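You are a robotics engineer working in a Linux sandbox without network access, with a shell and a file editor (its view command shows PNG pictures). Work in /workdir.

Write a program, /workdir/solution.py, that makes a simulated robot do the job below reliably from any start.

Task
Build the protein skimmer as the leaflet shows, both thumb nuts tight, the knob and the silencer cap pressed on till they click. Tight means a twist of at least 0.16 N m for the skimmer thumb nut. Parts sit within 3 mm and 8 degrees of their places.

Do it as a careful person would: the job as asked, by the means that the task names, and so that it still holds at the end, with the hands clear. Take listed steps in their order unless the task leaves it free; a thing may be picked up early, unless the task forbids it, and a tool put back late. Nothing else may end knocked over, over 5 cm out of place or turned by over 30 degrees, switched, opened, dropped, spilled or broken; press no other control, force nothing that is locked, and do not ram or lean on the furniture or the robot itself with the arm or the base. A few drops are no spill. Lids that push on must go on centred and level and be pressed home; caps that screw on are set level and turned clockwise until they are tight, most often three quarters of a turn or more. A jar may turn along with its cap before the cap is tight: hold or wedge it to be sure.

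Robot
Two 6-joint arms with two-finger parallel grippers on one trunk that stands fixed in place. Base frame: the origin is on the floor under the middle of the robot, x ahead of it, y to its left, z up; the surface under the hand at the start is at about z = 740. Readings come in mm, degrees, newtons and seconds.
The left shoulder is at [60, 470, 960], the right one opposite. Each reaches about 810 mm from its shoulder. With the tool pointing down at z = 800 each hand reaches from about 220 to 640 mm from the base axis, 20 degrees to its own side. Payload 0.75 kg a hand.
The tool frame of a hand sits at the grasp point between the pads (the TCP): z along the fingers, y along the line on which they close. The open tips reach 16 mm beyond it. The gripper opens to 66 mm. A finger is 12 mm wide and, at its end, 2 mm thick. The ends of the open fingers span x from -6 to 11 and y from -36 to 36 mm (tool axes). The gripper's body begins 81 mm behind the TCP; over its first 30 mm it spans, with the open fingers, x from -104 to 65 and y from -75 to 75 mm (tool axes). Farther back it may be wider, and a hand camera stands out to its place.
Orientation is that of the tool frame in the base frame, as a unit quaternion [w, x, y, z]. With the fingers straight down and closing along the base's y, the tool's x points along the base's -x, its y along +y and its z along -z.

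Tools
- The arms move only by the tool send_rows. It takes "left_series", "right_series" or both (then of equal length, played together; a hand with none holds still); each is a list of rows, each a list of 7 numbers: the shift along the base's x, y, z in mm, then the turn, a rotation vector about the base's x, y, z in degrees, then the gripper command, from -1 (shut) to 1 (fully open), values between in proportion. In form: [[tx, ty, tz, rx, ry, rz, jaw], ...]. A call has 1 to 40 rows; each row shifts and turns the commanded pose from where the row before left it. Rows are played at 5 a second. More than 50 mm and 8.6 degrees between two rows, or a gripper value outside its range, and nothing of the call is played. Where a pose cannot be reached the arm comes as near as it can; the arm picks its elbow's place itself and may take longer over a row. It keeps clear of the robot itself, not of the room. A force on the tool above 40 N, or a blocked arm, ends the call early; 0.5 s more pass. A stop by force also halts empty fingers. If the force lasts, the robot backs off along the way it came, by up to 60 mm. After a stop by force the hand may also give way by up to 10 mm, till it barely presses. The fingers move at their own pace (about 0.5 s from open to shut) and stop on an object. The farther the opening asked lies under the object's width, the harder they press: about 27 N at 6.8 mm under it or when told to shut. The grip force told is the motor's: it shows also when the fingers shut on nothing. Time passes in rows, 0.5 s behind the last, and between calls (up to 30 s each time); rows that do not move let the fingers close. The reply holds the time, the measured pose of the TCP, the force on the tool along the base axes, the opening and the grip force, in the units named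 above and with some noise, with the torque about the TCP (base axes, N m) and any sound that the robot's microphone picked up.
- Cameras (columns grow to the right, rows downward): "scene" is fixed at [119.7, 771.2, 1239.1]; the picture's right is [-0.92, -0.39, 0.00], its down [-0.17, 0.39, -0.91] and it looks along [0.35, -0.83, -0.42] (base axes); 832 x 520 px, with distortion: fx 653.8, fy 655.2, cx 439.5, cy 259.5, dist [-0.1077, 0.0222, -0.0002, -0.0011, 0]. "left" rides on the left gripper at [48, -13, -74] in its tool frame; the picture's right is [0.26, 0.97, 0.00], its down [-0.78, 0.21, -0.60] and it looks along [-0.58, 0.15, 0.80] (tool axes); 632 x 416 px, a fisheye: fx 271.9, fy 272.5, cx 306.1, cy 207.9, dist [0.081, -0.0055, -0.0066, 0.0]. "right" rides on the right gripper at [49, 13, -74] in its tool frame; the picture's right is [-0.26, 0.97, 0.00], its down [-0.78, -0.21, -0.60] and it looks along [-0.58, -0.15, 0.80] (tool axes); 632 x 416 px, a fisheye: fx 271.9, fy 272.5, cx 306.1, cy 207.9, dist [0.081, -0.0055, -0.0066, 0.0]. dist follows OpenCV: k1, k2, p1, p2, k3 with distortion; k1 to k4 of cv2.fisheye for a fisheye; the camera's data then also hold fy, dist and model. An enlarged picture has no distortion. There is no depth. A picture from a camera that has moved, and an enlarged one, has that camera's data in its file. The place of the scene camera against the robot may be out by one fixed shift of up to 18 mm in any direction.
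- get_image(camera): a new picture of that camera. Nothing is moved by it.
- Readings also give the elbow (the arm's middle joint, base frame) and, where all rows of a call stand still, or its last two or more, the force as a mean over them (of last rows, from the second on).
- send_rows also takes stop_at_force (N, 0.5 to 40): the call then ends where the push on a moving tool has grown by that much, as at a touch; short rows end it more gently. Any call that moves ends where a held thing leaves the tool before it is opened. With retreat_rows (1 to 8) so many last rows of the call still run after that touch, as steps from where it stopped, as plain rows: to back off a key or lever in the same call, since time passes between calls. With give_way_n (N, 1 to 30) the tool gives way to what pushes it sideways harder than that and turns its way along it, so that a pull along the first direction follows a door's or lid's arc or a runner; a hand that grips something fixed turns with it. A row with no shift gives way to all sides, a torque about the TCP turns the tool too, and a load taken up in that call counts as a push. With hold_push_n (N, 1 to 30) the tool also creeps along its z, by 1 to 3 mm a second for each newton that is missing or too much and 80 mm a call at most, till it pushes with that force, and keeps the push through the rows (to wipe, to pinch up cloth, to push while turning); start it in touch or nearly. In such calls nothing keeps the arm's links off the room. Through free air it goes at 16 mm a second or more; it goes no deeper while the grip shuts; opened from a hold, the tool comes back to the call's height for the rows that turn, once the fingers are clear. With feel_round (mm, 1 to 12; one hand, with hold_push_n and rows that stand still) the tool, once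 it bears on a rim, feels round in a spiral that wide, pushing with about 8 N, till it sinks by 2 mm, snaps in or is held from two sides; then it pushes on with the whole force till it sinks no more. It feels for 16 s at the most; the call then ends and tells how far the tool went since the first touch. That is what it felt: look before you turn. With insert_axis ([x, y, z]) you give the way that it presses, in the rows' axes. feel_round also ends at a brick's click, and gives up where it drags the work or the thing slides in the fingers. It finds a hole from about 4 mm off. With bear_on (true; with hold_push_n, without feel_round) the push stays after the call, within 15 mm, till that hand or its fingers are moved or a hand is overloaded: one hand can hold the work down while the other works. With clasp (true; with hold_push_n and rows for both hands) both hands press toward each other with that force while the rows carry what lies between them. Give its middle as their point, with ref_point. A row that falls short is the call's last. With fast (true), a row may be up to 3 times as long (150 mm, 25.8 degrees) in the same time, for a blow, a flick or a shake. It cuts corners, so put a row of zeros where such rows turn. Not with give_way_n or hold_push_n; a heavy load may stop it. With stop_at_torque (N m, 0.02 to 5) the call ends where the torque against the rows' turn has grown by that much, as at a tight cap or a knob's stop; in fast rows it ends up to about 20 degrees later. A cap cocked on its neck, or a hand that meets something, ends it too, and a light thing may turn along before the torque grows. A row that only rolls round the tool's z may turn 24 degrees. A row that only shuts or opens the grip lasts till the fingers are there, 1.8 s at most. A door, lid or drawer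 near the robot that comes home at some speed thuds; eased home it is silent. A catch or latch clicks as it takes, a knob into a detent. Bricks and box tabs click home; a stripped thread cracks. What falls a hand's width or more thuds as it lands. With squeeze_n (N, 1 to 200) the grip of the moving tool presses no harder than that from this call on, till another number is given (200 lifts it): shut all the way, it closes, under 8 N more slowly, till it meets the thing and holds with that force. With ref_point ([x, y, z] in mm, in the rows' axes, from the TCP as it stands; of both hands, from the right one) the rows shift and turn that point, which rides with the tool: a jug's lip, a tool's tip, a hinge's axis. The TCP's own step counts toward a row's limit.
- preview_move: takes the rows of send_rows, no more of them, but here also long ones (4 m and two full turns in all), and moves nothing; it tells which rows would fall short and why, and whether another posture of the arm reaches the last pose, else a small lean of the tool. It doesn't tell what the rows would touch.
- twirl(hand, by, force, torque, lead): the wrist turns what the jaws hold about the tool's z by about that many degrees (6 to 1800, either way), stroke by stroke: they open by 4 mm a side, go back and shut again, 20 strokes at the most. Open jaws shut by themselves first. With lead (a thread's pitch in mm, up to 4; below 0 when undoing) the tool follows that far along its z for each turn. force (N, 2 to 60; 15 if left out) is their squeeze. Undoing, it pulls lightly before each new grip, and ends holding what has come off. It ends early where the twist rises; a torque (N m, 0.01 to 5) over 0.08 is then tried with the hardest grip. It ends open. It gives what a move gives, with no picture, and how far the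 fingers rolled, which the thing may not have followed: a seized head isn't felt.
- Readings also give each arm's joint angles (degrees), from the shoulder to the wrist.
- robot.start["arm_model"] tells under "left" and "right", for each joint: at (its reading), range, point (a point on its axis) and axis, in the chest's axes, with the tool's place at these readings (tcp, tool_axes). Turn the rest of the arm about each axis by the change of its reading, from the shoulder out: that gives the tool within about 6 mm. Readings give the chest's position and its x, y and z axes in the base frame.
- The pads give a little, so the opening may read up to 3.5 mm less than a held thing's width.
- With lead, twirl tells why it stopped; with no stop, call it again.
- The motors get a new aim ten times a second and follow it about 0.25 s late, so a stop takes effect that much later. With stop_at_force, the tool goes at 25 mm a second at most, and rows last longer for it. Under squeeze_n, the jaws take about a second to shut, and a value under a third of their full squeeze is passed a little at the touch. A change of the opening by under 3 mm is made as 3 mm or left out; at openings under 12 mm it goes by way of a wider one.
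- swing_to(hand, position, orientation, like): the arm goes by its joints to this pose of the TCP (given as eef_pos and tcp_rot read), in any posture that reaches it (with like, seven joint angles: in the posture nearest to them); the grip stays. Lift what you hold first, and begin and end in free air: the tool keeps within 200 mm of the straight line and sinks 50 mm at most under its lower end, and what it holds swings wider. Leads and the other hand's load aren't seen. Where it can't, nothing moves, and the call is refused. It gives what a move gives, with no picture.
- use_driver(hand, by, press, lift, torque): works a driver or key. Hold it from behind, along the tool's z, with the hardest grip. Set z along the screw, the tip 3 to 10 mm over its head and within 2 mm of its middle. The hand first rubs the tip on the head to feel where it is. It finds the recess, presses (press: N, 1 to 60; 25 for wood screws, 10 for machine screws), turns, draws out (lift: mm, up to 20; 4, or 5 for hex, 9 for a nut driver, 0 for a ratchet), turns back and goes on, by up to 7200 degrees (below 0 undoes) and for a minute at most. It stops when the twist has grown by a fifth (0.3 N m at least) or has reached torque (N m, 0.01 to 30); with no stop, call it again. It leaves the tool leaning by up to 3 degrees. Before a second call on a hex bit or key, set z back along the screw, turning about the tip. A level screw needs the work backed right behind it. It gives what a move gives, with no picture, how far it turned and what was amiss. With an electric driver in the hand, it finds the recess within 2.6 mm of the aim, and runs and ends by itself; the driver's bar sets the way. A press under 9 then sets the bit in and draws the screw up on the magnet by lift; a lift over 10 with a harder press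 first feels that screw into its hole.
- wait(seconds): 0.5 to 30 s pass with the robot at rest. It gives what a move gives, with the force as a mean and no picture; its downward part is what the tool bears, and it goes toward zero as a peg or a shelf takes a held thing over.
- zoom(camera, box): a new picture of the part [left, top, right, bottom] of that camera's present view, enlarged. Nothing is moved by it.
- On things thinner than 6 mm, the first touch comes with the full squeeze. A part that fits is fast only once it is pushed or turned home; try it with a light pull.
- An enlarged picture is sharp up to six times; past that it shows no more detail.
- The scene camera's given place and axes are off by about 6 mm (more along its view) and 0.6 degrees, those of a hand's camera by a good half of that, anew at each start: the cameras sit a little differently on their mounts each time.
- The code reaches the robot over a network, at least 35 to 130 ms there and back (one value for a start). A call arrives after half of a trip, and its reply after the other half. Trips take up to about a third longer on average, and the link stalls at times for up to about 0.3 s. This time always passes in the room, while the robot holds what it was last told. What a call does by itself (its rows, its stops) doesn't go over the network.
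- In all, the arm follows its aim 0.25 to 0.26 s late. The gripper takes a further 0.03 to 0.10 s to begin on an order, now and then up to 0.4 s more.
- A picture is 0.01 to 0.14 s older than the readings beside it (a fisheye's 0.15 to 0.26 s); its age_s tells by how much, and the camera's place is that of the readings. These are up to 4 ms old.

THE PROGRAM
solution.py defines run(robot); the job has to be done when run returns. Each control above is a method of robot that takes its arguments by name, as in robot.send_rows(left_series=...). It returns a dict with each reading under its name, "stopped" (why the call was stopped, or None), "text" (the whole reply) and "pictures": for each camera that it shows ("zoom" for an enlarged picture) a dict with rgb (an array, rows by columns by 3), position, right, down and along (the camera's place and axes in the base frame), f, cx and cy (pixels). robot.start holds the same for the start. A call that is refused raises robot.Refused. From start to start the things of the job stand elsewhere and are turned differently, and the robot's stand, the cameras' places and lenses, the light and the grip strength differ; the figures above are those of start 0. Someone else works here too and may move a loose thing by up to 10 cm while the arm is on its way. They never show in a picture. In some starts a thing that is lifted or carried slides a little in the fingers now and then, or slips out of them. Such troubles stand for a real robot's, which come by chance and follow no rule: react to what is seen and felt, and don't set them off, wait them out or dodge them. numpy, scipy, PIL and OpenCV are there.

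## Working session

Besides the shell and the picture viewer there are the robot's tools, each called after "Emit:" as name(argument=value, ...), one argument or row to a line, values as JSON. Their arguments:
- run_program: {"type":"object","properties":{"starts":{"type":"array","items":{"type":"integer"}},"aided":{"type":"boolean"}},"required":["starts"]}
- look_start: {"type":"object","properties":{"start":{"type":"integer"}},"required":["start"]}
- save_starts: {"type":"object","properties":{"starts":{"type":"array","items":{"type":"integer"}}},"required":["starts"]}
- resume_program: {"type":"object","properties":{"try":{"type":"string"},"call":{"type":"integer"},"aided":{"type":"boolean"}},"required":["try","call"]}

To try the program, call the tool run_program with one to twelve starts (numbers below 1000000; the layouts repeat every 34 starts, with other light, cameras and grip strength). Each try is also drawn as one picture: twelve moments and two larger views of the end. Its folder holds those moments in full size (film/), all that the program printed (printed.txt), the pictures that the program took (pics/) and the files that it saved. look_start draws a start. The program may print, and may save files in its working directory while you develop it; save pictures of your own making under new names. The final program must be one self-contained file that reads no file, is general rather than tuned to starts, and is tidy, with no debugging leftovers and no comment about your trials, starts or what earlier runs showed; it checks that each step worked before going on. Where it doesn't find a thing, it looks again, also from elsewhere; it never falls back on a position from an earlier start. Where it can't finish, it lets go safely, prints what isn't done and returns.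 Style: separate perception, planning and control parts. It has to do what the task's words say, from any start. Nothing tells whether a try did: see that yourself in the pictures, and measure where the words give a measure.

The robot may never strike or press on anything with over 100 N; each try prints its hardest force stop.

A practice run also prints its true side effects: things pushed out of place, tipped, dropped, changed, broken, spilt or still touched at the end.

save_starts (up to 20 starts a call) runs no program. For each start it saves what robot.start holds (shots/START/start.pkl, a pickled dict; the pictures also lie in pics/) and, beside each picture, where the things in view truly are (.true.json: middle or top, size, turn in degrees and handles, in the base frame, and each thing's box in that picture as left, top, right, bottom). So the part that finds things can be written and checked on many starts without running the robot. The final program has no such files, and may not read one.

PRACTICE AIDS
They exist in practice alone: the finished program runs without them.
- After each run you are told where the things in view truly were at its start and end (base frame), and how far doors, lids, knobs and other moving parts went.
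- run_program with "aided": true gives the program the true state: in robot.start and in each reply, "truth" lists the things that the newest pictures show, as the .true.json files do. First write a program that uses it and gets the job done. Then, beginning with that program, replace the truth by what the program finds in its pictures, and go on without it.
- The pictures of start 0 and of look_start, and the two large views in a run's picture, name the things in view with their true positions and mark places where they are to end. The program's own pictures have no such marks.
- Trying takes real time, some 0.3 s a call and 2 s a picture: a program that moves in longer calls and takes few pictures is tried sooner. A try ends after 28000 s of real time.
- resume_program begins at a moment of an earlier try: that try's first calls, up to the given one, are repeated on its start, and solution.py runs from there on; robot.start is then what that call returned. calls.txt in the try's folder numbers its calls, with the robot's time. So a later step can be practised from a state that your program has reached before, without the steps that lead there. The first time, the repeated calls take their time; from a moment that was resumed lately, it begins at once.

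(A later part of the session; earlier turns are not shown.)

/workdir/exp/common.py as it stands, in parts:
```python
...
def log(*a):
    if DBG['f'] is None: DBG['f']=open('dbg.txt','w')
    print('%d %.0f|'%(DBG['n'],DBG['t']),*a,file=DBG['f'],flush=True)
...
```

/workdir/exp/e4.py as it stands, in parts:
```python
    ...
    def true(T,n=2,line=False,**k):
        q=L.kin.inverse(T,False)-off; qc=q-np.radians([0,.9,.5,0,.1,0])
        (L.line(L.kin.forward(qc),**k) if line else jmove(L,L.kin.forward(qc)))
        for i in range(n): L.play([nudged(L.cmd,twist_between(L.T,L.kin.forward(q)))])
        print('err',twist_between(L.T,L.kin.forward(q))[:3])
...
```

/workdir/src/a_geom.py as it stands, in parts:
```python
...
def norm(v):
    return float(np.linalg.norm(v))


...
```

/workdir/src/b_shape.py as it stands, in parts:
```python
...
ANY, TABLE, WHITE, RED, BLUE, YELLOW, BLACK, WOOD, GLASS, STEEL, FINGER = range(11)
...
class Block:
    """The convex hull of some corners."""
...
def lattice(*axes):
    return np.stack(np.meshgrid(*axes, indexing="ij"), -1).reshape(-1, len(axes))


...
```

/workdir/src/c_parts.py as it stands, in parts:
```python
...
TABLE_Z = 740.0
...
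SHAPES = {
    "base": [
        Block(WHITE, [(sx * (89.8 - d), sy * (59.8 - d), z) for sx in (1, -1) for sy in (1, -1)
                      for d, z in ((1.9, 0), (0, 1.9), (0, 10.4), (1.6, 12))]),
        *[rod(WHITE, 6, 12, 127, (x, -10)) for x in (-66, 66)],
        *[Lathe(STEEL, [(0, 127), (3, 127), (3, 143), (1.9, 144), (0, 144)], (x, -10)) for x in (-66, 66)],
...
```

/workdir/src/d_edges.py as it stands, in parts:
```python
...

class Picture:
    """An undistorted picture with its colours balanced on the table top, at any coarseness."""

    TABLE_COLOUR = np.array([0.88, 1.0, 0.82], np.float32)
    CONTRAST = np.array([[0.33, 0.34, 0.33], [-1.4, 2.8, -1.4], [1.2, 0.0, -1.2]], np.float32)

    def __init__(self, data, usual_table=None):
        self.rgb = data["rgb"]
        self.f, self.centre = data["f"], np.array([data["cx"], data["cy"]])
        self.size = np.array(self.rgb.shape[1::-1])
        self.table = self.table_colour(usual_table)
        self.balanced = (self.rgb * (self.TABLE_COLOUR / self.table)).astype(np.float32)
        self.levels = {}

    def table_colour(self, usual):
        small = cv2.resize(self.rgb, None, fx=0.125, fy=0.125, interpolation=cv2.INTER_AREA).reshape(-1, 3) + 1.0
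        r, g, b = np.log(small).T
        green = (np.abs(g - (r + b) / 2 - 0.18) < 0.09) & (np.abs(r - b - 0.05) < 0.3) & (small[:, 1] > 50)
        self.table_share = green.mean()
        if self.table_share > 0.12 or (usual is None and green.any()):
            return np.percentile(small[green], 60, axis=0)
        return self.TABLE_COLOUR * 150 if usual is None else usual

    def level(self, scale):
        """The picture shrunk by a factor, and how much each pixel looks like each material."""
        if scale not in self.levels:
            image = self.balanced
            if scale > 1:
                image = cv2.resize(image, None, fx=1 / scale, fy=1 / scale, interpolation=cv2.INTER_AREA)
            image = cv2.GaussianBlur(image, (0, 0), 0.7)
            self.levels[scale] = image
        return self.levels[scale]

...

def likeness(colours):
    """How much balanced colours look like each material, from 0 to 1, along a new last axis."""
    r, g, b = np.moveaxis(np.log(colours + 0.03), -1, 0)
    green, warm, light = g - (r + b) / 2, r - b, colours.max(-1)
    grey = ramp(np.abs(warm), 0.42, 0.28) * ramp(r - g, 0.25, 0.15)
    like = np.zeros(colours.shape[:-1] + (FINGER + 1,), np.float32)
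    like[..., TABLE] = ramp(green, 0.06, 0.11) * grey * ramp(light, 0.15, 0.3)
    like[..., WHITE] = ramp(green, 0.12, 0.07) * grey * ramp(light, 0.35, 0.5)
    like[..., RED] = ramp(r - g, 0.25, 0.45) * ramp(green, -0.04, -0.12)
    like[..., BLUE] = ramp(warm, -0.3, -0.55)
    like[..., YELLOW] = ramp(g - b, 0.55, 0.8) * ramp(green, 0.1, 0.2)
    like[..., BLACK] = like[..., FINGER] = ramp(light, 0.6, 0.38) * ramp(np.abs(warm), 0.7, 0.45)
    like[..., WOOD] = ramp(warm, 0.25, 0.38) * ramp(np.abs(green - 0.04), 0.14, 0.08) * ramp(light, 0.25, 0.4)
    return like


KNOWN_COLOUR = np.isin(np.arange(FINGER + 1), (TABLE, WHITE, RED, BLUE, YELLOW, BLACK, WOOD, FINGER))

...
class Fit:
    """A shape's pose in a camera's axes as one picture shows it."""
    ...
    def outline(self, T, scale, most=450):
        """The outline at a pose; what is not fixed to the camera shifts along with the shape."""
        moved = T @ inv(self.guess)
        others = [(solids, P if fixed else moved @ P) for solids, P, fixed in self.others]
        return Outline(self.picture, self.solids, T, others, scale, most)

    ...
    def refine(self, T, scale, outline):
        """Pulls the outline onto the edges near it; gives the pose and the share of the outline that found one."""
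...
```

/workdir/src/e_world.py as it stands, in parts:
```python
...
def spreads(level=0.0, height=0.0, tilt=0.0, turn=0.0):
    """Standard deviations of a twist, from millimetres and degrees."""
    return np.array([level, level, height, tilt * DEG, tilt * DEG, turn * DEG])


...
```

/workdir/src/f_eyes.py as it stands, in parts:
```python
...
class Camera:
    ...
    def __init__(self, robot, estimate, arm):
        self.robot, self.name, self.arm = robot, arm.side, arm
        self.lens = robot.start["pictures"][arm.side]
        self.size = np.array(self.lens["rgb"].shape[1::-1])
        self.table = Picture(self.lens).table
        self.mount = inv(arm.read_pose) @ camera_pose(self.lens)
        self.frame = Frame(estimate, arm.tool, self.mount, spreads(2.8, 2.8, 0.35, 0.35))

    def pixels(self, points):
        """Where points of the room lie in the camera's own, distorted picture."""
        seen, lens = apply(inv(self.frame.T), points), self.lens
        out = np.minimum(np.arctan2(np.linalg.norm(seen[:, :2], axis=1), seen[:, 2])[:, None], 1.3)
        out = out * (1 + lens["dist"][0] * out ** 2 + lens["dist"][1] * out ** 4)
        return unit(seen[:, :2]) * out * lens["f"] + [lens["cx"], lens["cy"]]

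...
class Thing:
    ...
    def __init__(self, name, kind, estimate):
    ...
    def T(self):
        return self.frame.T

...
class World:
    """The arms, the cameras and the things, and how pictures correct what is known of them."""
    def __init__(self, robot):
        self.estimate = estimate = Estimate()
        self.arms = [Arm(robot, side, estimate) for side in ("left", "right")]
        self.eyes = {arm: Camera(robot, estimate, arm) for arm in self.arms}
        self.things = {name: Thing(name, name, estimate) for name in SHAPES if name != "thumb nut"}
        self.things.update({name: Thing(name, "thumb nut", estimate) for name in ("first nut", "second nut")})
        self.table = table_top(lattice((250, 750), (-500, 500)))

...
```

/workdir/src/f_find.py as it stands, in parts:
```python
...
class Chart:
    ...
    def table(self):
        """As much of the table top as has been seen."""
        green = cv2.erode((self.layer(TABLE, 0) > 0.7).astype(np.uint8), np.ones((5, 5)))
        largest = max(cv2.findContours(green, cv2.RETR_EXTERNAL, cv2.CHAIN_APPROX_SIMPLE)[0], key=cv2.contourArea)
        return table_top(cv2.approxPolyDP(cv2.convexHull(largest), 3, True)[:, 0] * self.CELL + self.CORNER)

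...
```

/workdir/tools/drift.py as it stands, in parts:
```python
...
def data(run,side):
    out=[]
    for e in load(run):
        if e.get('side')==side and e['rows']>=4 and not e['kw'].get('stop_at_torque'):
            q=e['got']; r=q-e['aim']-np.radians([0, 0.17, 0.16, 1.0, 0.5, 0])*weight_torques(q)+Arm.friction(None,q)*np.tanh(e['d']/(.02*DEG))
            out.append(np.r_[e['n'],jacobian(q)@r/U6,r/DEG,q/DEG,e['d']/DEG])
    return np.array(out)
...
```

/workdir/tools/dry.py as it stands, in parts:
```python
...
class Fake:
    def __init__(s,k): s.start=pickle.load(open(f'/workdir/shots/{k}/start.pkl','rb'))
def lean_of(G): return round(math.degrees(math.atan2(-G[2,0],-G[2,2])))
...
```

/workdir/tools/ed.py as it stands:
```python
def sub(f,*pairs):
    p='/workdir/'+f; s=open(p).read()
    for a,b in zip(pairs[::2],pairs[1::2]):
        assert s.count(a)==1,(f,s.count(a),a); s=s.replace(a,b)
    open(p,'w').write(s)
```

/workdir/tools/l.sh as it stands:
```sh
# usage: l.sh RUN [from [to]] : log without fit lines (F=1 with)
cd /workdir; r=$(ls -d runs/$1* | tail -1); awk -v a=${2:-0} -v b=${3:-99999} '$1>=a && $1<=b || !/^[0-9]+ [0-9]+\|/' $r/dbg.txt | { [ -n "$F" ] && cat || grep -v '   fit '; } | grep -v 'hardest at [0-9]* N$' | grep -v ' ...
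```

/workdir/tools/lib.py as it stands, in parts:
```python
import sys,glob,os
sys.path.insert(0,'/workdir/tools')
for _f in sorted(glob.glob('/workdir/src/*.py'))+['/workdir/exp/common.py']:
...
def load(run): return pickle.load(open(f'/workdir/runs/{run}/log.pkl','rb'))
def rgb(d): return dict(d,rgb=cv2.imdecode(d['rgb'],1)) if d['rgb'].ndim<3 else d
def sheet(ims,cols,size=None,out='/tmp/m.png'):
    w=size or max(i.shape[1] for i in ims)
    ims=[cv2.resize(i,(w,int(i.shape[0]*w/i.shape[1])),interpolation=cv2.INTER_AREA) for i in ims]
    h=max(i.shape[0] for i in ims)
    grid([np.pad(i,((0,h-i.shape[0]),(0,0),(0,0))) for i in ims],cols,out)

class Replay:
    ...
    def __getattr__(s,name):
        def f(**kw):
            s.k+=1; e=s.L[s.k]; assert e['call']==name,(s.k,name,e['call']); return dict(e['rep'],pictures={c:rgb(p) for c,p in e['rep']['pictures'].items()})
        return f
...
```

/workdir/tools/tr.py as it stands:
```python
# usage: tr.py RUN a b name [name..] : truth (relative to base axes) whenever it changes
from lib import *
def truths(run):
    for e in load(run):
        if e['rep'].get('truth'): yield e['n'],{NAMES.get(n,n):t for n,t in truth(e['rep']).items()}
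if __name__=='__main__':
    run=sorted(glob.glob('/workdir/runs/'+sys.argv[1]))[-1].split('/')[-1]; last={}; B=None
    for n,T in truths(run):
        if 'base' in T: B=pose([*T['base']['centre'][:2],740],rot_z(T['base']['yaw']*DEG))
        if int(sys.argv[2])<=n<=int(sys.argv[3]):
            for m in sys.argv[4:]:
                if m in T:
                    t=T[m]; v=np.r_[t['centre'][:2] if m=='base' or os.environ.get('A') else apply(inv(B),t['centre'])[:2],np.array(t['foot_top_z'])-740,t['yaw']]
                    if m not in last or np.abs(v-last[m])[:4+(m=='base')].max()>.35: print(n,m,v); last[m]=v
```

Emit:
save_starts(
  starts=[34,35,36,37,38,39,40,41,42,43,44,45,46,47,48,49,50,51,52,53],
)

```text
shots/34: start.pkl, pics/000_scene.true.json, pics/000_right.true.json, pics/000_left.true.json
shots/35: start.pkl, pics/000_scene.true.json, pics/000_right.true.json, pics/000_left.true.json
shots/36: start.pkl, pics/000_scene.true.json, pics/000_right.true.json, pics/000_left.true.json
shots/37: start.pkl, pics/000_scene.true.json, pics/000_right.true.json, pics/000_left.true.json
shots/38: start.pkl, pics/000_scene.true.json, pics/000_right.true.json, pics/000_left.true.json
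shots/39: start.pkl, pics/000_scene.true.json, pics/000_right.true.json, pics/000_left.true.json
shots/40: start.pkl, pics/000_scene.true.json, pics/000_right.true.json, pics/000_left.true.json
shots/41: start.pkl, pics/000_scene.true.json, pics/000_right.true.json, pics/000_left.true.json
shots/42: start.pkl, pics/000_scene.true.json, pics/000_right.true.json, pics/000_left.true.json
shots/43: start.pkl, pics/000_scene.true.json, pics/000_right.true.json, pics/000_left.true.json
shots/44: start.pkl, pics/000_scene.true.json, pics/000_right.true.json, pics/000_left.true.json
shots/45: start.pkl, pics/000_scene.true.json, pics/000_right.true.json, pics/000_left.true.json
shots/46: start.pkl, pics/000_scene.true.json, pics/000_right.true.json, pics/000_left.true.json
shots/47: start.pkl, pics/000_scene.true.json, pics/000_right.true.json, pics/000_left.true.json
shots/48: start.pkl, pics/000_scene.true.json, pics/000_right.true.json, pics/000_left.true.json
shots/49: start.pkl, pics/000_scene.true.json, pics/000_right.true.json, pics/000_left.true.json
shots/50: start.pkl, pics/000_scene.true.json, pics/000_right.true.json, pics/000_left.true.json
shots/51: start.pkl, pics/000_scene.true.json, pics/000_right.true.json, pics/000_left.true.json
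shots/52: start.pkl, pics/000_scene.true.json, pics/000_right.true.json, pics/000_left.true.json
shots/53: start.pkl, pics/000_scene.true.json, pics/000_right.true.json, pics/000_left.true.json
```

Emit:
save_starts(
  starts=[68,69,70,71,72,73,74,75,76,77,78,79,80,81,82,83,84,85,86,87],
)

```text
shots/68: start.pkl, pics/000_scene.true.json, pics/000_right.true.json, pics/000_left.true.json
shots/69: start.pkl, pics/000_scene.true.json, pics/000_right.true.json, pics/000_left.true.json
shots/70: start.pkl, pics/000_scene.true.json, pics/000_right.true.json, pics/000_left.true.json
shots/71: start.pkl, pics/000_scene.true.json, pics/000_right.true.json, pics/000_left.true.json
shots/72: start.pkl, pics/000_scene.true.json, pics/000_right.true.json, pics/000_left.true.json
shots/73: start.pkl, pics/000_scene.true.json, pics/000_right.true.json, pics/000_left.true.json
shots/74: start.pkl, pics/000_scene.true.json, pics/000_right.true.json, pics/000_left.true.json
shots/75: start.pkl, pics/000_scene.true.json, pics/000_right.true.json, pics/000_left.true.json
shots/76: start.pkl, pics/000_scene.true.json, pics/000_right.true.json, pics/000_left.true.json
shots/77: start.pkl, pics/000_scene.true.json, pics/000_right.true.json, pics/000_left.true.json
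shots/78: start.pkl, pics/000_scene.true.json, pics/000_right.true.json, pics/000_left.true.json
shots/79: start.pkl, pics/000_scene.true.json, pics/000_right.true.json, pics/000_left.true.json
shots/80: start.pkl, pics/000_scene.true.json, pics/000_right.true.json, pics/000_left.true.json
shots/81: start.pkl, pics/000_scene.true.json, pics/000_right.true.json, pics/000_left.true.json
shots/82: start.pkl, pics/000_scene.true.json, pics/000_right.true.json, pics/000_left.true.json
shots/83: start.pkl, pics/000_scene.true.json, pics/000_right.true.json, pics/000_left.true.json
shots/84: start.pkl, pics/000_scene.true.json, pics/000_right.true.json, pics/000_left.true.json
shots/85: start.pkl, pics/000_scene.true.json, pics/000_right.true.json, pics/000_left.true.json
shots/86: start.pkl, pics/000_scene.true.json, pics/000_right.true.json, pics/000_left.true.json
shots/87: start.pkl, pics/000_scene.true.json, pics/000_right.true.json, pics/000_left.true.json
```

```bash
cd /workdir; cat > /tmp/t.py <<'E'
import sys; sys.path.insert(0,'/workdir/tools')
from lib import *
ims=[];M=[]
for k in sorted(int(d) for d in os.listdir('shots') if d.isdigit()):
    s=pickle.load(open(f'shots/{k}/start.pkl','rb'))
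    for c in ('left','right'):
        im=s['pictures'][c]['rgb']
        small=cv2.resize(im,None,fx=.125,fy=.125,interpolation=cv2.INTER_AREA).reshape(-1,3)+1.
        r,g,b=np.log(small).T; ch=np.c_[g-(r+b)/2,(r-b)/2.5]; ok=(ch[:,0]>.05)&(small[:,1]>50)
        n=(np.linalg.norm(ch[ok][:,None]-ch[ok],axis=2)<.03).sum(1); m=ch[ok][n.argmax()]
        M.append((k,c,m[0],m[1]*2.5,n.max()/len(ch)))
        i=cv2.resize(im[...,::-1],(158,104),interpolation=cv2.INTER_AREA); cv2.putText(i,str(k)+c[0],(2,12),0,.4,(255,255,255),1); ims.append(i)
A=np.array([m[2:] for m in M]); print(A.min(0),A.max(0),A.mean(0),A.std(0))
for j in (0,1,2):
    o=np.argsort(A[:,j]); print([(M[i][0],M[i][1][0],round(A[i,j],2)) for i in [*o[:4],*o[-4:]]])
sheet(ims,10)
E
python3 /tmp/t.py
```

```text
[ 0.07 -0.04  0.25] [0.15 0.41 0.42] [0.11 0.11 0.33] [0.02 0.07 0.04]
[(2, 'l', np.float64(0.07)), (40, 'r', np.float64(0.08)), (52, 'l', np.float64(0.08)), (79, 'l', np.float64(0.08)), (16, 'l', np.float64(0.14)), (78, 'r', np.float64(0.14)), (71, 'l', np.float64(0.15)), (87, 'l', np.float64(0.15))]
[(13, 'l', np.float64(-0.04)), (79, 'r', np.float64(-0.04)), (74, 'r', np.float64(-0.03)), (76, 'r', np.float64(-0.02)), (16, 'r', np.float64(0.24)), (37, 'r', np.float64(0.25)), (85, 'r', np.float64(0.25)), (2, 'l', np.float64(0.41))]
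[(7, 'l', np.float64(0.25)), (2, 'l', np.float64(0.26)), (10, 'l', np.float64(0.26)), (68, 'l', np.float64(0.27)), (80, 'r', np.float64(0.4)), (4, 'r', np.float64(0.4)), (39, 'r', np.float64(0.41)), (76, 'r', np.float64(0.42))]
```

View /tmp/m.png

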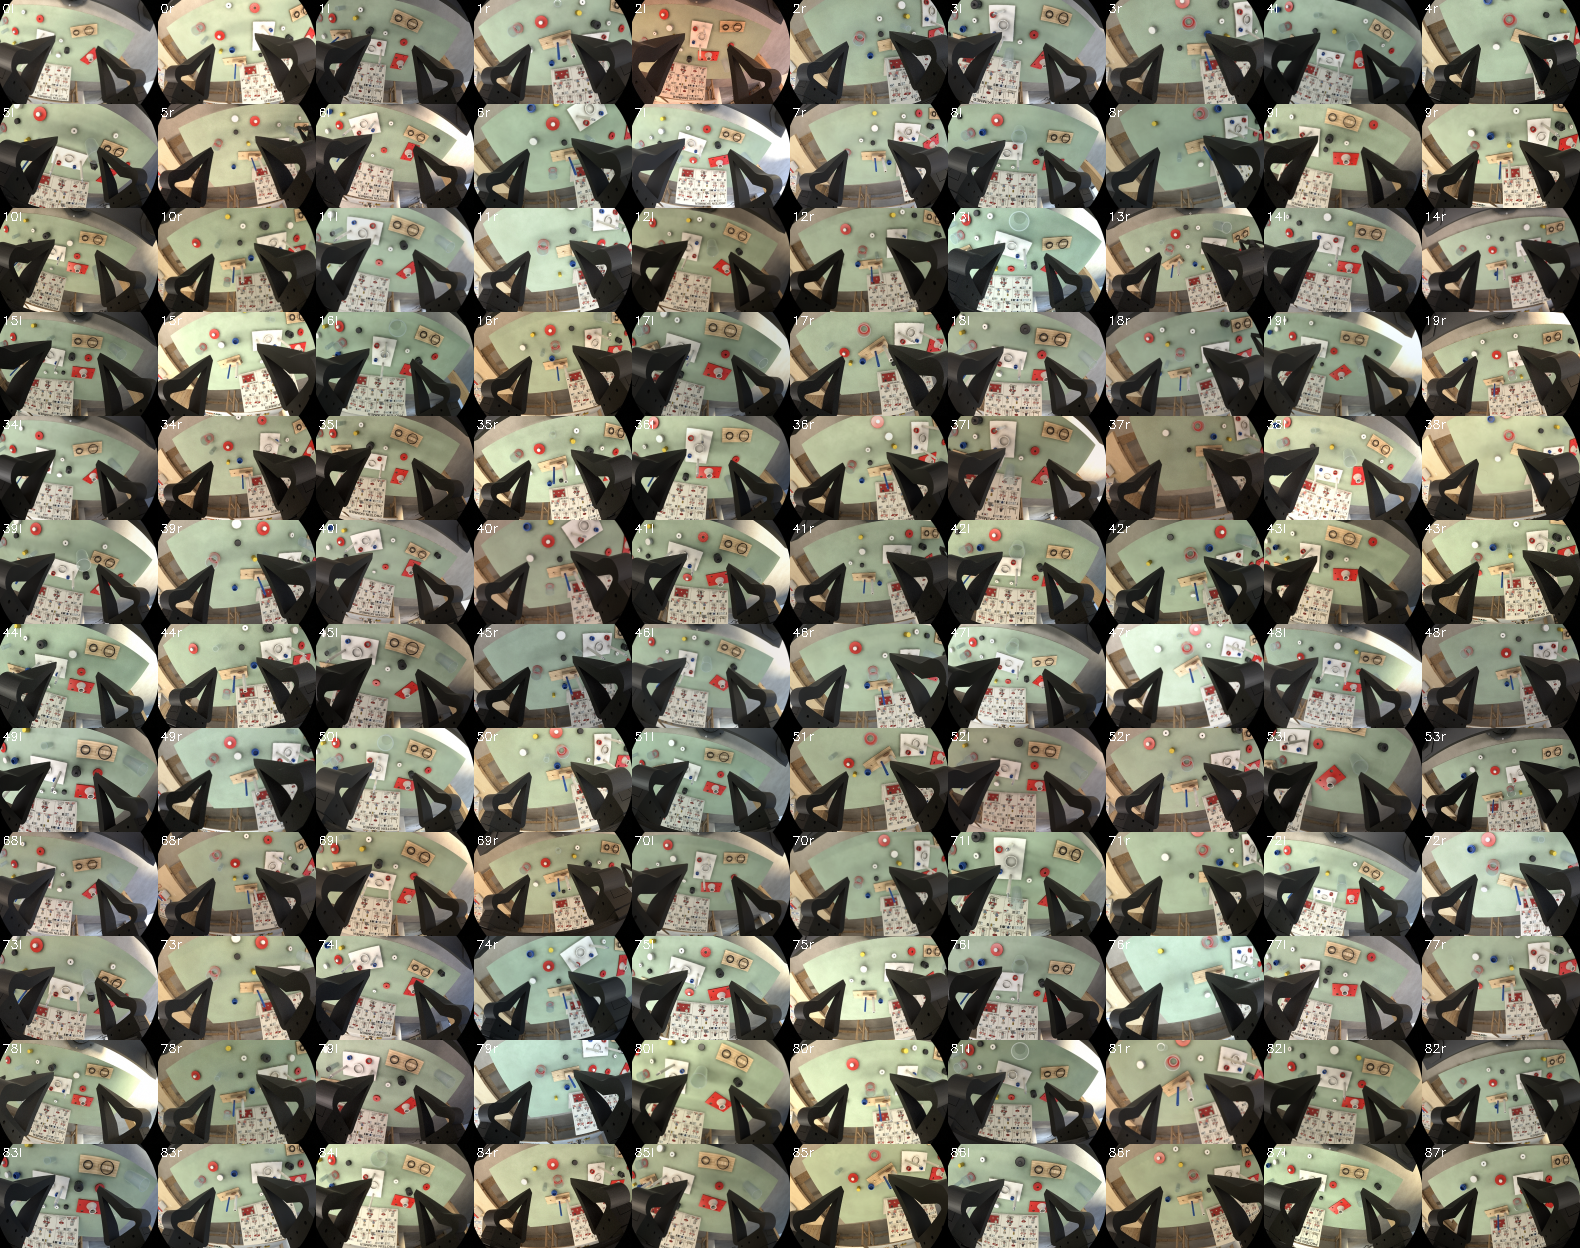

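```bash
cd /workdir; cat > /tmp/t.py <<'E'
import sys; sys.path.insert(0,'/workdir/tools')
from lib import *
for k in (1,2,4,6,7,8,9,10):
    L=load(f'028_start{k}')
    for c in ('left','right'):
        M=[]
        for im in [rgb(L[0]['rep']['pictures'][c])['rgb']]+[rgb(e['rep']['pictures']['zoom'])['rgb'] for e in L if e['call']=='zoom' and e['kw']['camera']==c]:
            small=cv2.resize(im,(40,40),interpolation=cv2.INTER_AREA).reshape(-1,3)+1.
            r,g,b=np.log(small).T; ch=np.c_[g-(r+b)/2,(r-b)/2.5]; ok=(ch[:,0]>.05)&(small[:,1]>50)&(ch[:,1]<.25)
            if not ok.any(): continue
            D=np.linalg.norm(ch[ok][:,None]-ch[ok],axis=2)<.03; n=D.sum(1); m=ch[ok][n.argmax()]
            if n.max()/len(ch)>.15: M.append((m[0],m[1]*2.5,np.median(small[ok][D[n.argmax()],1])))
        M=np.array(M); print(k,c[0],len(M),'start',M[0],'g',np.percentile(M[:,0],[0,5,50,95,100]),'w',np.percentile(M[:,1],[0,5,50,95,100]),'L',np.percentile(M[:,2],[0,50,100]).round())
E
python3 /tmp/t.py
```

```text
1 l 119 start [  0.1    0.09 144.  ] g [0.1  0.1  0.11 0.11 0.12] w [0.03 0.05 0.08 0.11 0.13] L [ 89. 132. 161.]
1 r 131 start [  0.09   0.08 188.  ] g [0.09 0.1  0.11 0.11 0.12] w [0.03 0.04 0.07 0.1  0.11] L [ 96. 133. 188.]
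2 l 12 start [  0.07   0.41 159.  ] g [0.07 0.07 0.07 0.08 0.08] w [0.39 0.4  0.43 0.45 0.45] L [124. 132. 159.]
2 r 3 start [  0.11   0.06 177.  ] g [0.11 0.11 0.12 0.12 0.12] w [0.04 0.04 0.06 0.06 0.06] L [143. 173. 177.]
4 l 47 start [  0.11  -0.01 150.  ] g [0.11 0.12 0.13 0.14 0.15] w [-0.02 -0.02  0.    0.03  0.03] L [ 88. 134. 152.]
4 r 14 start [  0.11   0.09 194.  ] g [0.11 0.11 0.12 0.13 0.13] w [0.06 0.06 0.08 0.09 0.09] L [133. 162. 194.]
6 l 143 start [  0.1    0.17 179.  ] g [0.08 0.09 0.1  0.11 0.12] w [0.1  0.12 0.17 0.19 0.22] L [102. 153. 195.]
6 r 176 start [  0.13   0.05 183.  ] g [0.07 0.13 0.15 0.15 0.16] w [-0.03  0.01  0.05  0.08  0.1 ] L [ 86. 130. 241.]
7 l 94 start [  0.1    0.06 210.  ] g [0.1  0.1  0.1  0.11 0.11] w [0.01 0.02 0.07 0.09 0.1 ] L [120. 166. 210.]
7 r 34 start [  0.09   0.08 193.  ] g [0.09 0.1  0.11 0.11 0.12] w [0.02 0.03 0.1  0.12 0.12] L [112. 148. 193.]
8 l 128 start [  0.12   0.02 171.  ] g [0.05 0.06 0.13 0.14 0.15] w [-0.02 -0.01  0.04  0.4   0.46] L [ 95. 136. 171.]
8 r 154 start [  0.13   0.04 159.  ] g [0.13 0.13 0.14 0.15 0.16] w [-0.05 -0.02  0.02  0.07  0.08] L [ 95. 130. 159.]
9 l 58 start [  0.12   0.16 173.  ] g [0.06 0.12 0.12 0.13 0.14] w [0.12 0.14 0.19 0.2  0.53] L [ 93. 144. 182.]
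9 r 26 start [  0.11   0.16 191.  ] g [0.11 0.11 0.12 0.13 0.13] w [0.15 0.15 0.17 0.18 0.18] L [100. 146. 191.]
10 l 135 start [  0.13   0.2  169.  ] g [0.06 0.11 0.13 0.14 0.14] w [0.17 0.18 0.22 0.34 0.55] L [ 88. 137. 173.]
10 r 158 start [  0.13   0.21 174.  ] g [0.06 0.13 0.14 0.15 0.16] w [0.15 0.18 0.22 0.24 0.27] L [ 85. 135. 174.]
```

```bash
cd /workdir; python3 - <<'E'
import sys; sys.path.insert(0,'/workdir/tools')
from ed import sub
s=open('src/d_edges.py').read()
old=s[s.index('    def table_colour(self, usual):'):s.index('    def level(self, scale):')]
sub('src/d_edges.py',old,'''    def table_colour(self, usual):
        """The colour of what has the table's usual tint in this camera, or else the commonest greenish tint."""
        small = cv2.resize(self.rgb, (48, 48), interpolation=cv2.INTER_AREA).reshape(-1, 3) + 1.0
        tints = np.log(small) @ self.TINT.T
        if usual is None:
            greenish = np.flatnonzero((tints[:, 0] > np.median(tints[:, 0])) & (small[:, 1] > 50))
            usual = small[greenish[cKDTree(tints).query_ball_point(tints[greenish], 0.02, return_length=True).argmax()]]
        alike = (np.linalg.norm(tints - self.TINT @ np.log(usual), axis=1) < 0.04) & (small[:, 1] > 50)
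        self.table_share = alike.mean()
        return np.percentile(small[alike], 60, axis=0) if self.table_share > 0.1 else usual

''',
'    CONTRAST = ','    TINT = np.array([[-0.5, 1.0, -0.5], [0.4, 0.0, -0.4]])\n    CONTRAST = ',
'"""The picture shrunk by a factor, and how much each pixel looks like each material."""','"""The picture shrunk by a factor."""')
E
cat > /tmp/t.py <<'E'
import sys; sys.path.insert(0,'/workdir/tools')
from lib import *
import json
M={}
for k in sorted(int(d) for d in os.listdir('shots') if d.isdigit()):
    s=pickle.load(open(f'shots/{k}/start.pkl','rb'))
    for c in ('left','right'):
        p=Picture(s['pictures'][c]); tr=json.load(open(f'shots/{k}/pics/000_{c}.true.json')); tr=tr if isinstance(tr,list) else [v for v in tr.values() if isinstance(v,list)][0]
        M.setdefault('share',[]).append((k,c,p.table_share,*(p.TINT@np.log(p.table)),0,0))
        for t in tr:
            if t['name'] in ('skimmer base','cone plate','silencer foam','air silencer'):
                box=[v for n,v in t.items() if 'box' in n][0]; l,u,r,d=[max(int(v),0) for v in box]; px=p.level(1.)[u:d,l:r].reshape(-1,3)
                if len(px)<100: continue
                mat={'skimmer base':WHITE,'cone plate':RED,'silencer foam':YELLOW,'air silencer':BLUE}[t['name']]
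                key={WHITE:px.min(1),RED:px[:,0]-px[:,1],YELLOW:px[:,1]-px[:,2],BLUE:px[:,2]-px[:,0]}[mat]
                col=np.median(px[key>np.percentile(key,85)],0); R,G,B=np.log(col+.03)
                if (mat==WHITE and col.min()<1.05) or np.percentile(key,85)<.25: continue
                M.setdefault(t['name'],[]).append((k,c,G-(R+B)/2,R-B,R-G,likeness(col)[mat],likeness(col)[TABLE]))
for n,m in M.items():
    A=np.array([v[2:] for v in m]); print(n,len(A)); print(np.percentile(A,[0,5,50,95,100],axis=0))
m=M['skimmer base']; print(sorted([(round(float(v[2]),3),v[0],v[1]) for v in m])[-6:])
E
python3 /tmp/t.py
```

```text
Traceback (most recent call last):
  File "/tmp/t.py", line 12, in <module>
    box=[v for n,v in t.items() if 'box' in n][0]; l,u,r,d=[max(int(v),0) for v in box]; px=p.level(1.)[u:d,l:r].reshape(-1,3)
        ~~~~~~~~~~~~~~~~~~~~~~~~~~~~~~~~~~~~~~^^^
IndexError: list index out of range
```

```bash
cd /workdir; head -c 500 shots/34/pics/000_left.true.json | tr -d ' \n'; echo; K=$(python3 -c "
import json;t=json.load(open('shots/34/pics/000_left.true.json'));t=t if isinstance(t,list) else [v for v in t.values() if isinstance(v,list)][0]
print([k for k,v in t[0].items() if isinstance(v,list) and len(v)==4][0])"); sed -i "s/box=\[v for n,v in t.items() if 'box' in n\]\[0\]/box=t['$K']/" /tmp/t.py; python3 /tmp/t.py
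```

```text
{"time_s":0.0,"things":[{"name":"skimmerbase","centre":[492.0,-105.0,812.0],"size":[180.0,120.0,144.0],"yaw":-7.0,"tilt":0,"foot_top_z":[740.0,884.0],"box":[141,116,219,232]},{"name":"largeseal","centre":[345.0,172.0,759.0],"size":[58.0,58.0,5.0],"yaw":-68.0,"tilt":0,"foot_top_z":[757.0,762.0],"box":[352,112,394,153]},{"name":"skimmerpump","centre":[518.0,64.0,768.0],"size":[40.0,40.0,56.0],"yaw":-173.0,"tilt":0,"foot_top_z":[740.0Traceback (most recent call last):
  File "/tmp/t.py", line 12, in <module>
    box=t['box']; l,u,r,d=[max(int(v),0) for v in box]; px=p.level(1.)[u:d,l:r].reshape(-1,3)
        ~^^^^^^^
KeyError: 'box'
```

```bash
cd /workdir; sed -i "s/box=t\['box'\]/box=t.get('box',[0,0,1,1])/" /tmp/t.py; python3 /tmp/t.py
```

```text
share 120
[[ 0.26  0.02 -0.03  0.    0.  ]
 [ 0.28  0.09  0.    0.    0.  ]
 [ 0.34  0.12  0.04  0.    0.  ]
 [ 0.39  0.14  0.09  0.    0.  ]
 [ 0.42  0.16  0.16  0.    0.  ]]
skimmer base 99
[[ 0.03 -0.06 -0.1   0.63  0.  ]
 [ 0.05 -0.01 -0.07  1.    0.  ]
 [ 0.06  0.06 -0.03  1.    0.  ]
 [ 0.07  0.09 -0.01  1.    0.16]
 [ 0.09  0.1   0.01  1.    0.57]]
cone plate 96
[[-0.59  0.69  0.71  1.    0.  ]
 [-0.57  0.85  0.87  1.    0.  ]
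 [-0.51  1.23  1.14  1.    0.  ]
 [-0.42  1.47  1.3   1.    0.  ]
 [-0.37  1.51  1.32  1.    0.  ]]
silencer foam 100
[[ 0.3   0.54 -0.12  0.28  0.  ]
 [ 0.35  0.69 -0.01  0.6   0.  ]
 [ 0.41  0.96  0.07  1.    0.  ]
 [ 0.43  1.02  0.09  1.    0.  ]
 [ 0.53  1.04  0.11  1.    0.  ]]
air silencer 82
[[-0.05 -1.21 -0.59  1.    0.  ]
 [-0.04 -1.13 -0.56  1.    0.  ]
 [-0.02 -0.96 -0.47  1.    0.  ]
 [ 0.01 -0.78 -0.35  1.    0.  ]
 [ 0.01 -0.65 -0.29  1.    0.  ]]
[(0.068, 5, 'left'), (0.068, 34, 'right'), (0.069, 19, 'right'), (0.073, 2, 'left'), (0.08, 74, 'left'), (0.089, 6, 'left')]
```

```bash
cd /workdir; python3 - <<'E'
import sys; sys.path.insert(0,'/workdir/tools')
from ed import sub
s=open('src/d_edges.py').read()
old=s[s.index('    def __init__(self, data, usual_table=None):'):s.index('    def level(self, scale):')]
sub('src/d_edges.py',old,'''    def __init__(self, data, usual_table):
        self.rgb = data["rgb"]
        self.f, self.centre = data["f"], np.array([data["cx"], data["cy"]])
        self.size = np.array(self.rgb.shape[1::-1])
        small = cv2.resize(self.rgb, (64, 64), interpolation=cv2.INTER_AREA).reshape(-1, 3)
        alike = (np.linalg.norm(tint(small) - tint(usual_table), axis=1) < 0.04) & (small[:, 1] > 50)
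        self.table_share = alike.mean()
        self.table = np.percentile(small[alike], 60, axis=0) if self.table_share > 0.1 else usual_table
        self.balanced = (self.rgb * (self.TABLE_COLOUR / self.table)).astype(np.float32)
        self.levels = {}

''',
'    TINT = np.array([[-0.5, 1.0, -0.5], [0.4, 0.0, -0.4]])\n','',
'class Picture:','''def tint(colours):
    """How green and how warm colours are."""
    return np.log(colours + 1.0) @ np.array([[-0.5, 0.4], [1.0, 0.0], [-0.5, -0.4]])


def commonest(colours):
    """The colour of the tint that most of some colours share."""
    alike = max(cKDTree(tint(colours)).query_ball_point(tint(colours), 0.025), key=len)
    return np.median(colours[alike], axis=0)


class Picture:''')
sub('src/f_eyes.py','        self.table = Picture(self.lens).table\n','',
'''spreads(2.8, 2.8, 0.35, 0.35))
''','''spreads(2.8, 2.8, 0.35, 0.35))
        on_table = self.pixels(lattice(range(260, 640, 15), range(-450, 451, 15), [TABLE_Z])).astype(int)
        columns, rows = on_table[np.all((on_table >= 0) & (on_table < self.size), axis=1)].T
        colours = self.lens["rgb"][rows, columns]
        self.table = commonest(colours[colours[:, 1] > 0.6 * np.percentile(colours[:, 1], 70)])
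''')
E
cat > /tmp/t.py <<'E'
import sys; sys.path.insert(0,'/workdir/tools')
import lib; from lib import *
M=[]
class R: Refused=RuntimeError
for k in sorted(int(d) for d in os.listdir('shots') if d.isdigit()):
    R.start=pickle.load(open(f'shots/{k}/start.pkl','rb')); w=World(R)
    M+=[[*tint(c.table),c.table[1]] for c in w.eyes.values()]
print(np.percentile(M,[0,5,50,95,100],axis=0))
src=open('src/d_edges.py').read(); src=src[src.index('def likeness'):src.index('KNOWN_COLOUR =')]
rng=np.random.default_rng(0); V=[]
for k in (1,2,6,8,10):
    L={e['n']:e for e in load(f'028_start{k}')}; R.start=dict(L[0]['rep']); T={c.name:c.table for c in World(R).eyes.values()}
    F=[v for v in pickle.load(open(f'runs/028_start{k}/fits.pkl','rb')) if v['q']>.3 and v['name']!='fingers']
    for j in rng.permutation(len(F))[:45]:
        v=F[j]; t=T[v['cam']]; v['pic']=Picture(rgb(L[v['n']]['rep']['pictures']['zoom']),t*v['table'][1]/t[1]); v['others']=[(SHAPES[s] if isinstance(s,str) else [Block(m,c) for m,c in s],T_,True) for s,T_ in v['others']]; v['k']=k; V.append(v)
Q=[]
for d in (0,.012,.025):
    exec(src.replace('0.06, 0.11',f'{.06+d}, {.11+d}').replace('0.12, 0.07',f'{.12+d}, {.07+d}'),lib.__dict__); q=[]
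    for v in V:
        f=Fit(v['pic'],SHAPES['thumb nut' if 'nut' in v['name'] else v['name']],v['T'],np.diag(spreads(.3,.3,.1,.1)**2),v['others']); o=v.get('o') or f.outline(f.T,1.); v['o']=o; q.append(f.refine(f.T,1.,o)[1])
    Q.append(q)
Q=np.array([[v['q'] for v in V]]+Q); print(Q.mean(1))
for key in ('name','k'):
    for n in sorted({v[key] for v in V}): m=[v[key]==n for v in V]; print(n,sum(m),Q[:,m].mean(1))
E
python3 /tmp/t.py
```

```text
[[  0.07  -0.03 128.  ]
 [  0.1    0.   147.9 ]
 [  0.12   0.04 171.  ]
 [  0.14   0.09 212.1 ]
 [  0.16   0.17 225.  ]]
[0.68 0.69 0.69 0.69]
air pipe 9 [0.86 0.85 0.85 0.85]
base 39 [0.52 0.56 0.58 0.58]
body tube 9 [0.62 0.61 0.61 0.61]
bubble plate 1 [0.79 0.79 0.78 0.75]
collection cup 5 [0.52 0.52 0.51 0.51]
cone plate 43 [0.83 0.83 0.83 0.83]
cup lid 5 [0.78 0.78 0.78 0.78]
first nut 8 [0.62 0.61 0.63 0.63]
foam 3 [0.74 0.74 0.74 0.74]
knob 1 [0.55 0.55 0.55 0.55]
large seal 5 [0.82 0.82 0.82 0.82]
neck tube 13 [0.56 0.57 0.57 0.57]
outlet pipe 6 [0.66 0.65 0.64 0.64]
pump 8 [0.52 0.52 0.52 0.53]
second nut 9 [0.64 0.64 0.65 0.65]
silencer 11 [0.76 0.76 0.76 0.76]
silencer cap 6 [0.69 0.69 0.69 0.69]
small seal 7 [0.8  0.81 0.8  0.8 ]
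1 45 [0.67 0.67 0.67 0.67]
2 8 [0.39 0.59 0.6  0.6 ]
6 45 [0.73 0.73 0.73 0.73]
8 45 [0.7 0.7 0.7 0.7]
10 45 [0.67 0.67 0.68 0.68]
```

```bash
cd /workdir; sed -i 's/ramp(green, 0.06, 0.11)/ramp(green, 0.072, 0.122)/; s/ramp(green, 0.12, 0.07)/ramp(green, 0.132, 0.082)/' src/d_edges.py; F=1 sh tools/l.sh 028_start4 85 135; A=1 python3 tools/tr.py 028_start4 85 210 foam; for k in 6 8; do grep -B8 -A1 'TROUBLE stopped' runs/028_start$k/dbg.txt | grep -v '   fit' | tr -s ' ' | cut -c1-140; done
```

```text
85 111| guess seal board 0.77/0.88 [321.21 303.11 740. ] -97
85 111| guess seal board 0.37/0.87 [324.26 327.79 740. ] 83
85 111| guess seal board 0.29/0.70 [ 558.71 -147.26 740. ] 64
85 111| guess seal board 0.26/0.70 [ 547.11 -170.65 740. ] -117
85 111| guess pipe stand 0.69/0.69 [ 567.16 -128.1 740. ] -116
85 111| guess pipe stand 0.31/0.69 [ 536.5 -189.43 740. ] 64
85 111| guess pipe stand 0.31/0.53 [ 546.18 -171.17 740. ] 64
85 111| guess pipe stand 0.26/0.53 [ 580.5 -101.85 740. ] -116
85 111| guess cone plate 0.49/0.70 [556.14 284.16 740. ] -165
85 111| guess cone plate 0.76/0.70 [562.63 259.14 740. ] 15
85 111| guess cone plate 0.28/0.46 [526.64 277.14 740. ] -165
85 111| guess cone plate 0.30/0.46 [536.49 252.71 740. ] 15
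85 111| guess cup lid 0.83/0.86 [ 317.53 -238.42 740. ] -0
85 111| guess cup lid 0.17/0.64 [416.48 473.26 740. ] -0
85 111| guess cup lid 0.43/0.38 [ 435.45 -242.33 740. ] 0
85 111| guess cup lid 0.24/0.26 [738.37 -41.03 740. ] -0
85 111| guess bubble plate 0.72/0.86 [419.87 470.03 740. ] -0
85 111| guess bubble plate 0.18/0.31 [ 341.49 -312.97 740. ] -0
85 111| guess bubble plate 0.18/0.26 [ 567.29 -330.25 740. ] 0
85 111| guess bubble plate 0.26/0.24 [514.35 402.06 740. ] 0
85 111| guess collection cup 0.64/0.56 [ 434.75 -243.93 740. ] -0
85 111| guess collection cup 0.28/0.30 [ 867.75 -164.06 740. ] 0
85 111| guess collection cup 0.24/0.19 [ 872.4 -251.65 740. ] -0
85 111| guess collection cup 0.27/0.17 [745.11 -34.84 740. ] -0
85 111| guess pump 0.64/0.79 [507.94 400.92 740. ] 0
85 111| guess pump 0.13/0.49 [398.13 468.74 740. ] 0
85 111| guess pump 0.22/0.41 [ 426.27 -597.12 740. ] 0
85 111| guess pump 0.04/0.39 [400.88 714.79 740. ] 0
85 111| guess knob 0.74/0.67 [429.76 -57.75 740. ] -0
85 111| guess knob 0.30/0.40 [400.74 362.06 740. ] 0
85 111| guess knob 0.32/0.39 [308.07 188.04 740. ] 0
85 111| guess knob 0.22/0.35 [ 618.32 -595.3 740. ] 0
85 111| guess silencer cap 0.69/0.92 [ 561.34 -328.78 740. ] 0
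85 111| guess silencer cap 0.22/0.63 [629.06 720.14 740. ] 0
85 111| guess silencer cap 0.08/0.60 [403.48 722.1 740. ] -0
85 111| guess silencer cap 0.05/0.52 [354.06 718.71 740. ] -0
85 111| guess first nut 0.63/0.93 [401.57 361.79 740. ] -0
85 111| guess first nut 0.65/0.93 [308.21 187.05 740. ] 0
85 111| guess first nut 0.11/0.57 [651.84 721.58 740. ] -0
85 111| guess first nut 0.24/0.55 [415.31 728.06 740. ] 0
85 111| guess second nut 0.63/0.93 [401.57 361.79 740. ] -0
85 111| guess second nut 0.11/0.57 [651.84 721.58 740. ] -0
85 111| guess second nut 0.24/0.55 [415.31 728.06 740. ] 0
85 111| guess second nut 0.08/0.53 [335.31 720.13 740. ] -0
85 111| guess silencer 0.80/0.76 [ 336.18 -315.79 740. ] 0
85 111| guess silencer 0.07/0.23 [642.87 716.59 740. ] 0
85 111| guess silencer 0.06/0.22 [415.11 716.44 740. ] 0
85 111| guess silencer 0.05/0.17 [350.63 724.82 740. ] 0
85 111| guess foam 0.84/0.70 [406.09 47.59 740. ] 0
85 111| guess foam 0.23/0.30 [408.12 473.64 740. ] -0
85 111| guess foam 0.06/0.27 [861.81 262.13 740. ] -0
85 111| guess foam 0.05/0.27 [240.99 631.44 740. ] 0
85 111| guess body tube 0.46/0.40 [422.48 143.78 740. ] -0
85 111| guess neck tube 0.46/0.37 [340.8 -45.22 740. ] 0
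85 111| guess neck tube 0.46/0.25 [592.94 729.74 740. ] 0
85 111| guess neck tube 0.15/0.23 [577.05 689.67 740. ] -0
85 111| guess neck tube 0.33/0.21 [ 454.9 -583.78 740. ] 0
85 111| CHECKPOINT surveyed
85 111| place [320. 0.] 90 from [596.58 60.18] 92
85 111| pick foam left lean 0 cost 0.0
88 132| fit left foam q0.90 n450 [-0.7 1.1 -0.2 0. -0. 0. ]
95 138| at [ 0.48 0.45 -0.1 0.14 -0.04 -0.01]
96 140| TEXT send_rows stopped in row 1 (left hand): the held thing left the tool; the commanded pose is now the measured one
97 141| TROUBLE stopped in row 1 (left hand): the held thing left the tool; the commanded pose is now the measured one
104 148| fit left base q0.53 n450 [ 1. -0.6 -0.5 -0.1 0.1 -0.2]
107 152| fit left foam q0.86 n191 [ 2.3 -4.5 -0.5 0. -0. 0. ]
107 152| pick foam left lean 0 cost 0.0
110 155| fit left foam q0.90 n450 [-0.1 -0.5 0.3 0. -0. -0. ]
112 158| at [ 0.49 0.19 -0.35 -0.03 0.12 0.06]
113 160| TEXT send_rows stopped in row 1 (left hand): the held thing left the tool; the commanded pose is now the measured one
114 160| TROUBLE stopped in row 1 (left hand): the held thing left the tool; the commanded pose is now the measured one
121 168| fit left base q0.52 n450 [-0.2 -0.3 -0.6 -0.1 0.1 -0. ]
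124 172| fit left foam q0.21 n192 [-19.9 12.5 -0.2 -0.2 0.3 -0. ]
127 177| fit left foam q0.09 n233 [-13.6 8.3 -0. -0. 0. 0. ]
130 182| guess foam 0.48/0.75 [379.43 62.64 740. ] 0
130 182| guess foam 0.22/0.31 [340.68 271.7 748. ] 0
130 182| guess foam 0.09/0.30 [298.85 234.15 748. ] 0
130 182| guess foam 0.12/0.29 [337.41 237.6 748. ] -0
130 182| pick foam left lean 0 cost 0.0
133 187| fit left foam q0.20 n450 [-2.6 -4. -2. 0.2 0.3 0. ]
133 187| TROUBLE the foam is not where it was
85 foam [402.  50.   0.  32.  96.]
96 foam [402.  48.   1.  33.  86.]
99 foam [403.  47.  35.  67.  86.]
100 foam [403.  46.  37.  69.  86.]
102 foam [404.  46.   0.  32.  86.]
113 foam [402.  46.   0.  32.  86.]
114 foam [401.  46.   0.  32.  86.]
116 foam [402.  46.  37.  69.  86.]
117 foam [402.  46.  37.  70.  86.]
118 foam [402.  45.  38.  70.  86.]
119 foam [379.  61.  -1.  24.  48.]
1033 1487| PUSHED knob [ 0.18 -0.02 -0.36] tilt 0.3 True to -1.5
1033 1487| CHECKPOINT 11 foam
1033 1487| pick foam right lean 20 cost 2.1
1043 1500| at [-0.62 -0.03 -0.07 -0.03 0.19 0.13]
1044 1502| TEXT send_rows stopped in row 1 (right hand): the held thing left the tool; the commanded pose is now the measured one
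1045 1503| TROUBLE stopped in row 1 (right hand): the held thing left the tool; the commanded pose is now the measured one
1055 1516| pick foam right lean 20 cost 2.1
1064 1528| at [ 0.47 0.13 -0.74 -0.16 -0.06 -0.09]
1065 1530| TEXT send_rows stopped in row 1 (right hand): the held thing left the tool; the commanded pose is now the measured one
1066 1530| TROUBLE stopped in row 1 (right hand): the held thing left the tool; the commanded pose is now the measured one
988 1430| FITTED knob [ 0.03 -0.31 1.35] tilt 0.5 True
988 1430| CHECKPOINT 11 foam
988 1430| pick foam right lean 0 cost 0.6
994 1441| at [-0.21 -0.66 -0.76 0.05 0.22 -0.13]
995 1443| TEXT send_rows stopped in row 1 (right hand): the held thing left the tool; the commanded pose is now the measured one
996 1444| TROUBLE stopped in row 1 (right hand): the held thing left the tool; the commanded pose is now the measured one
```

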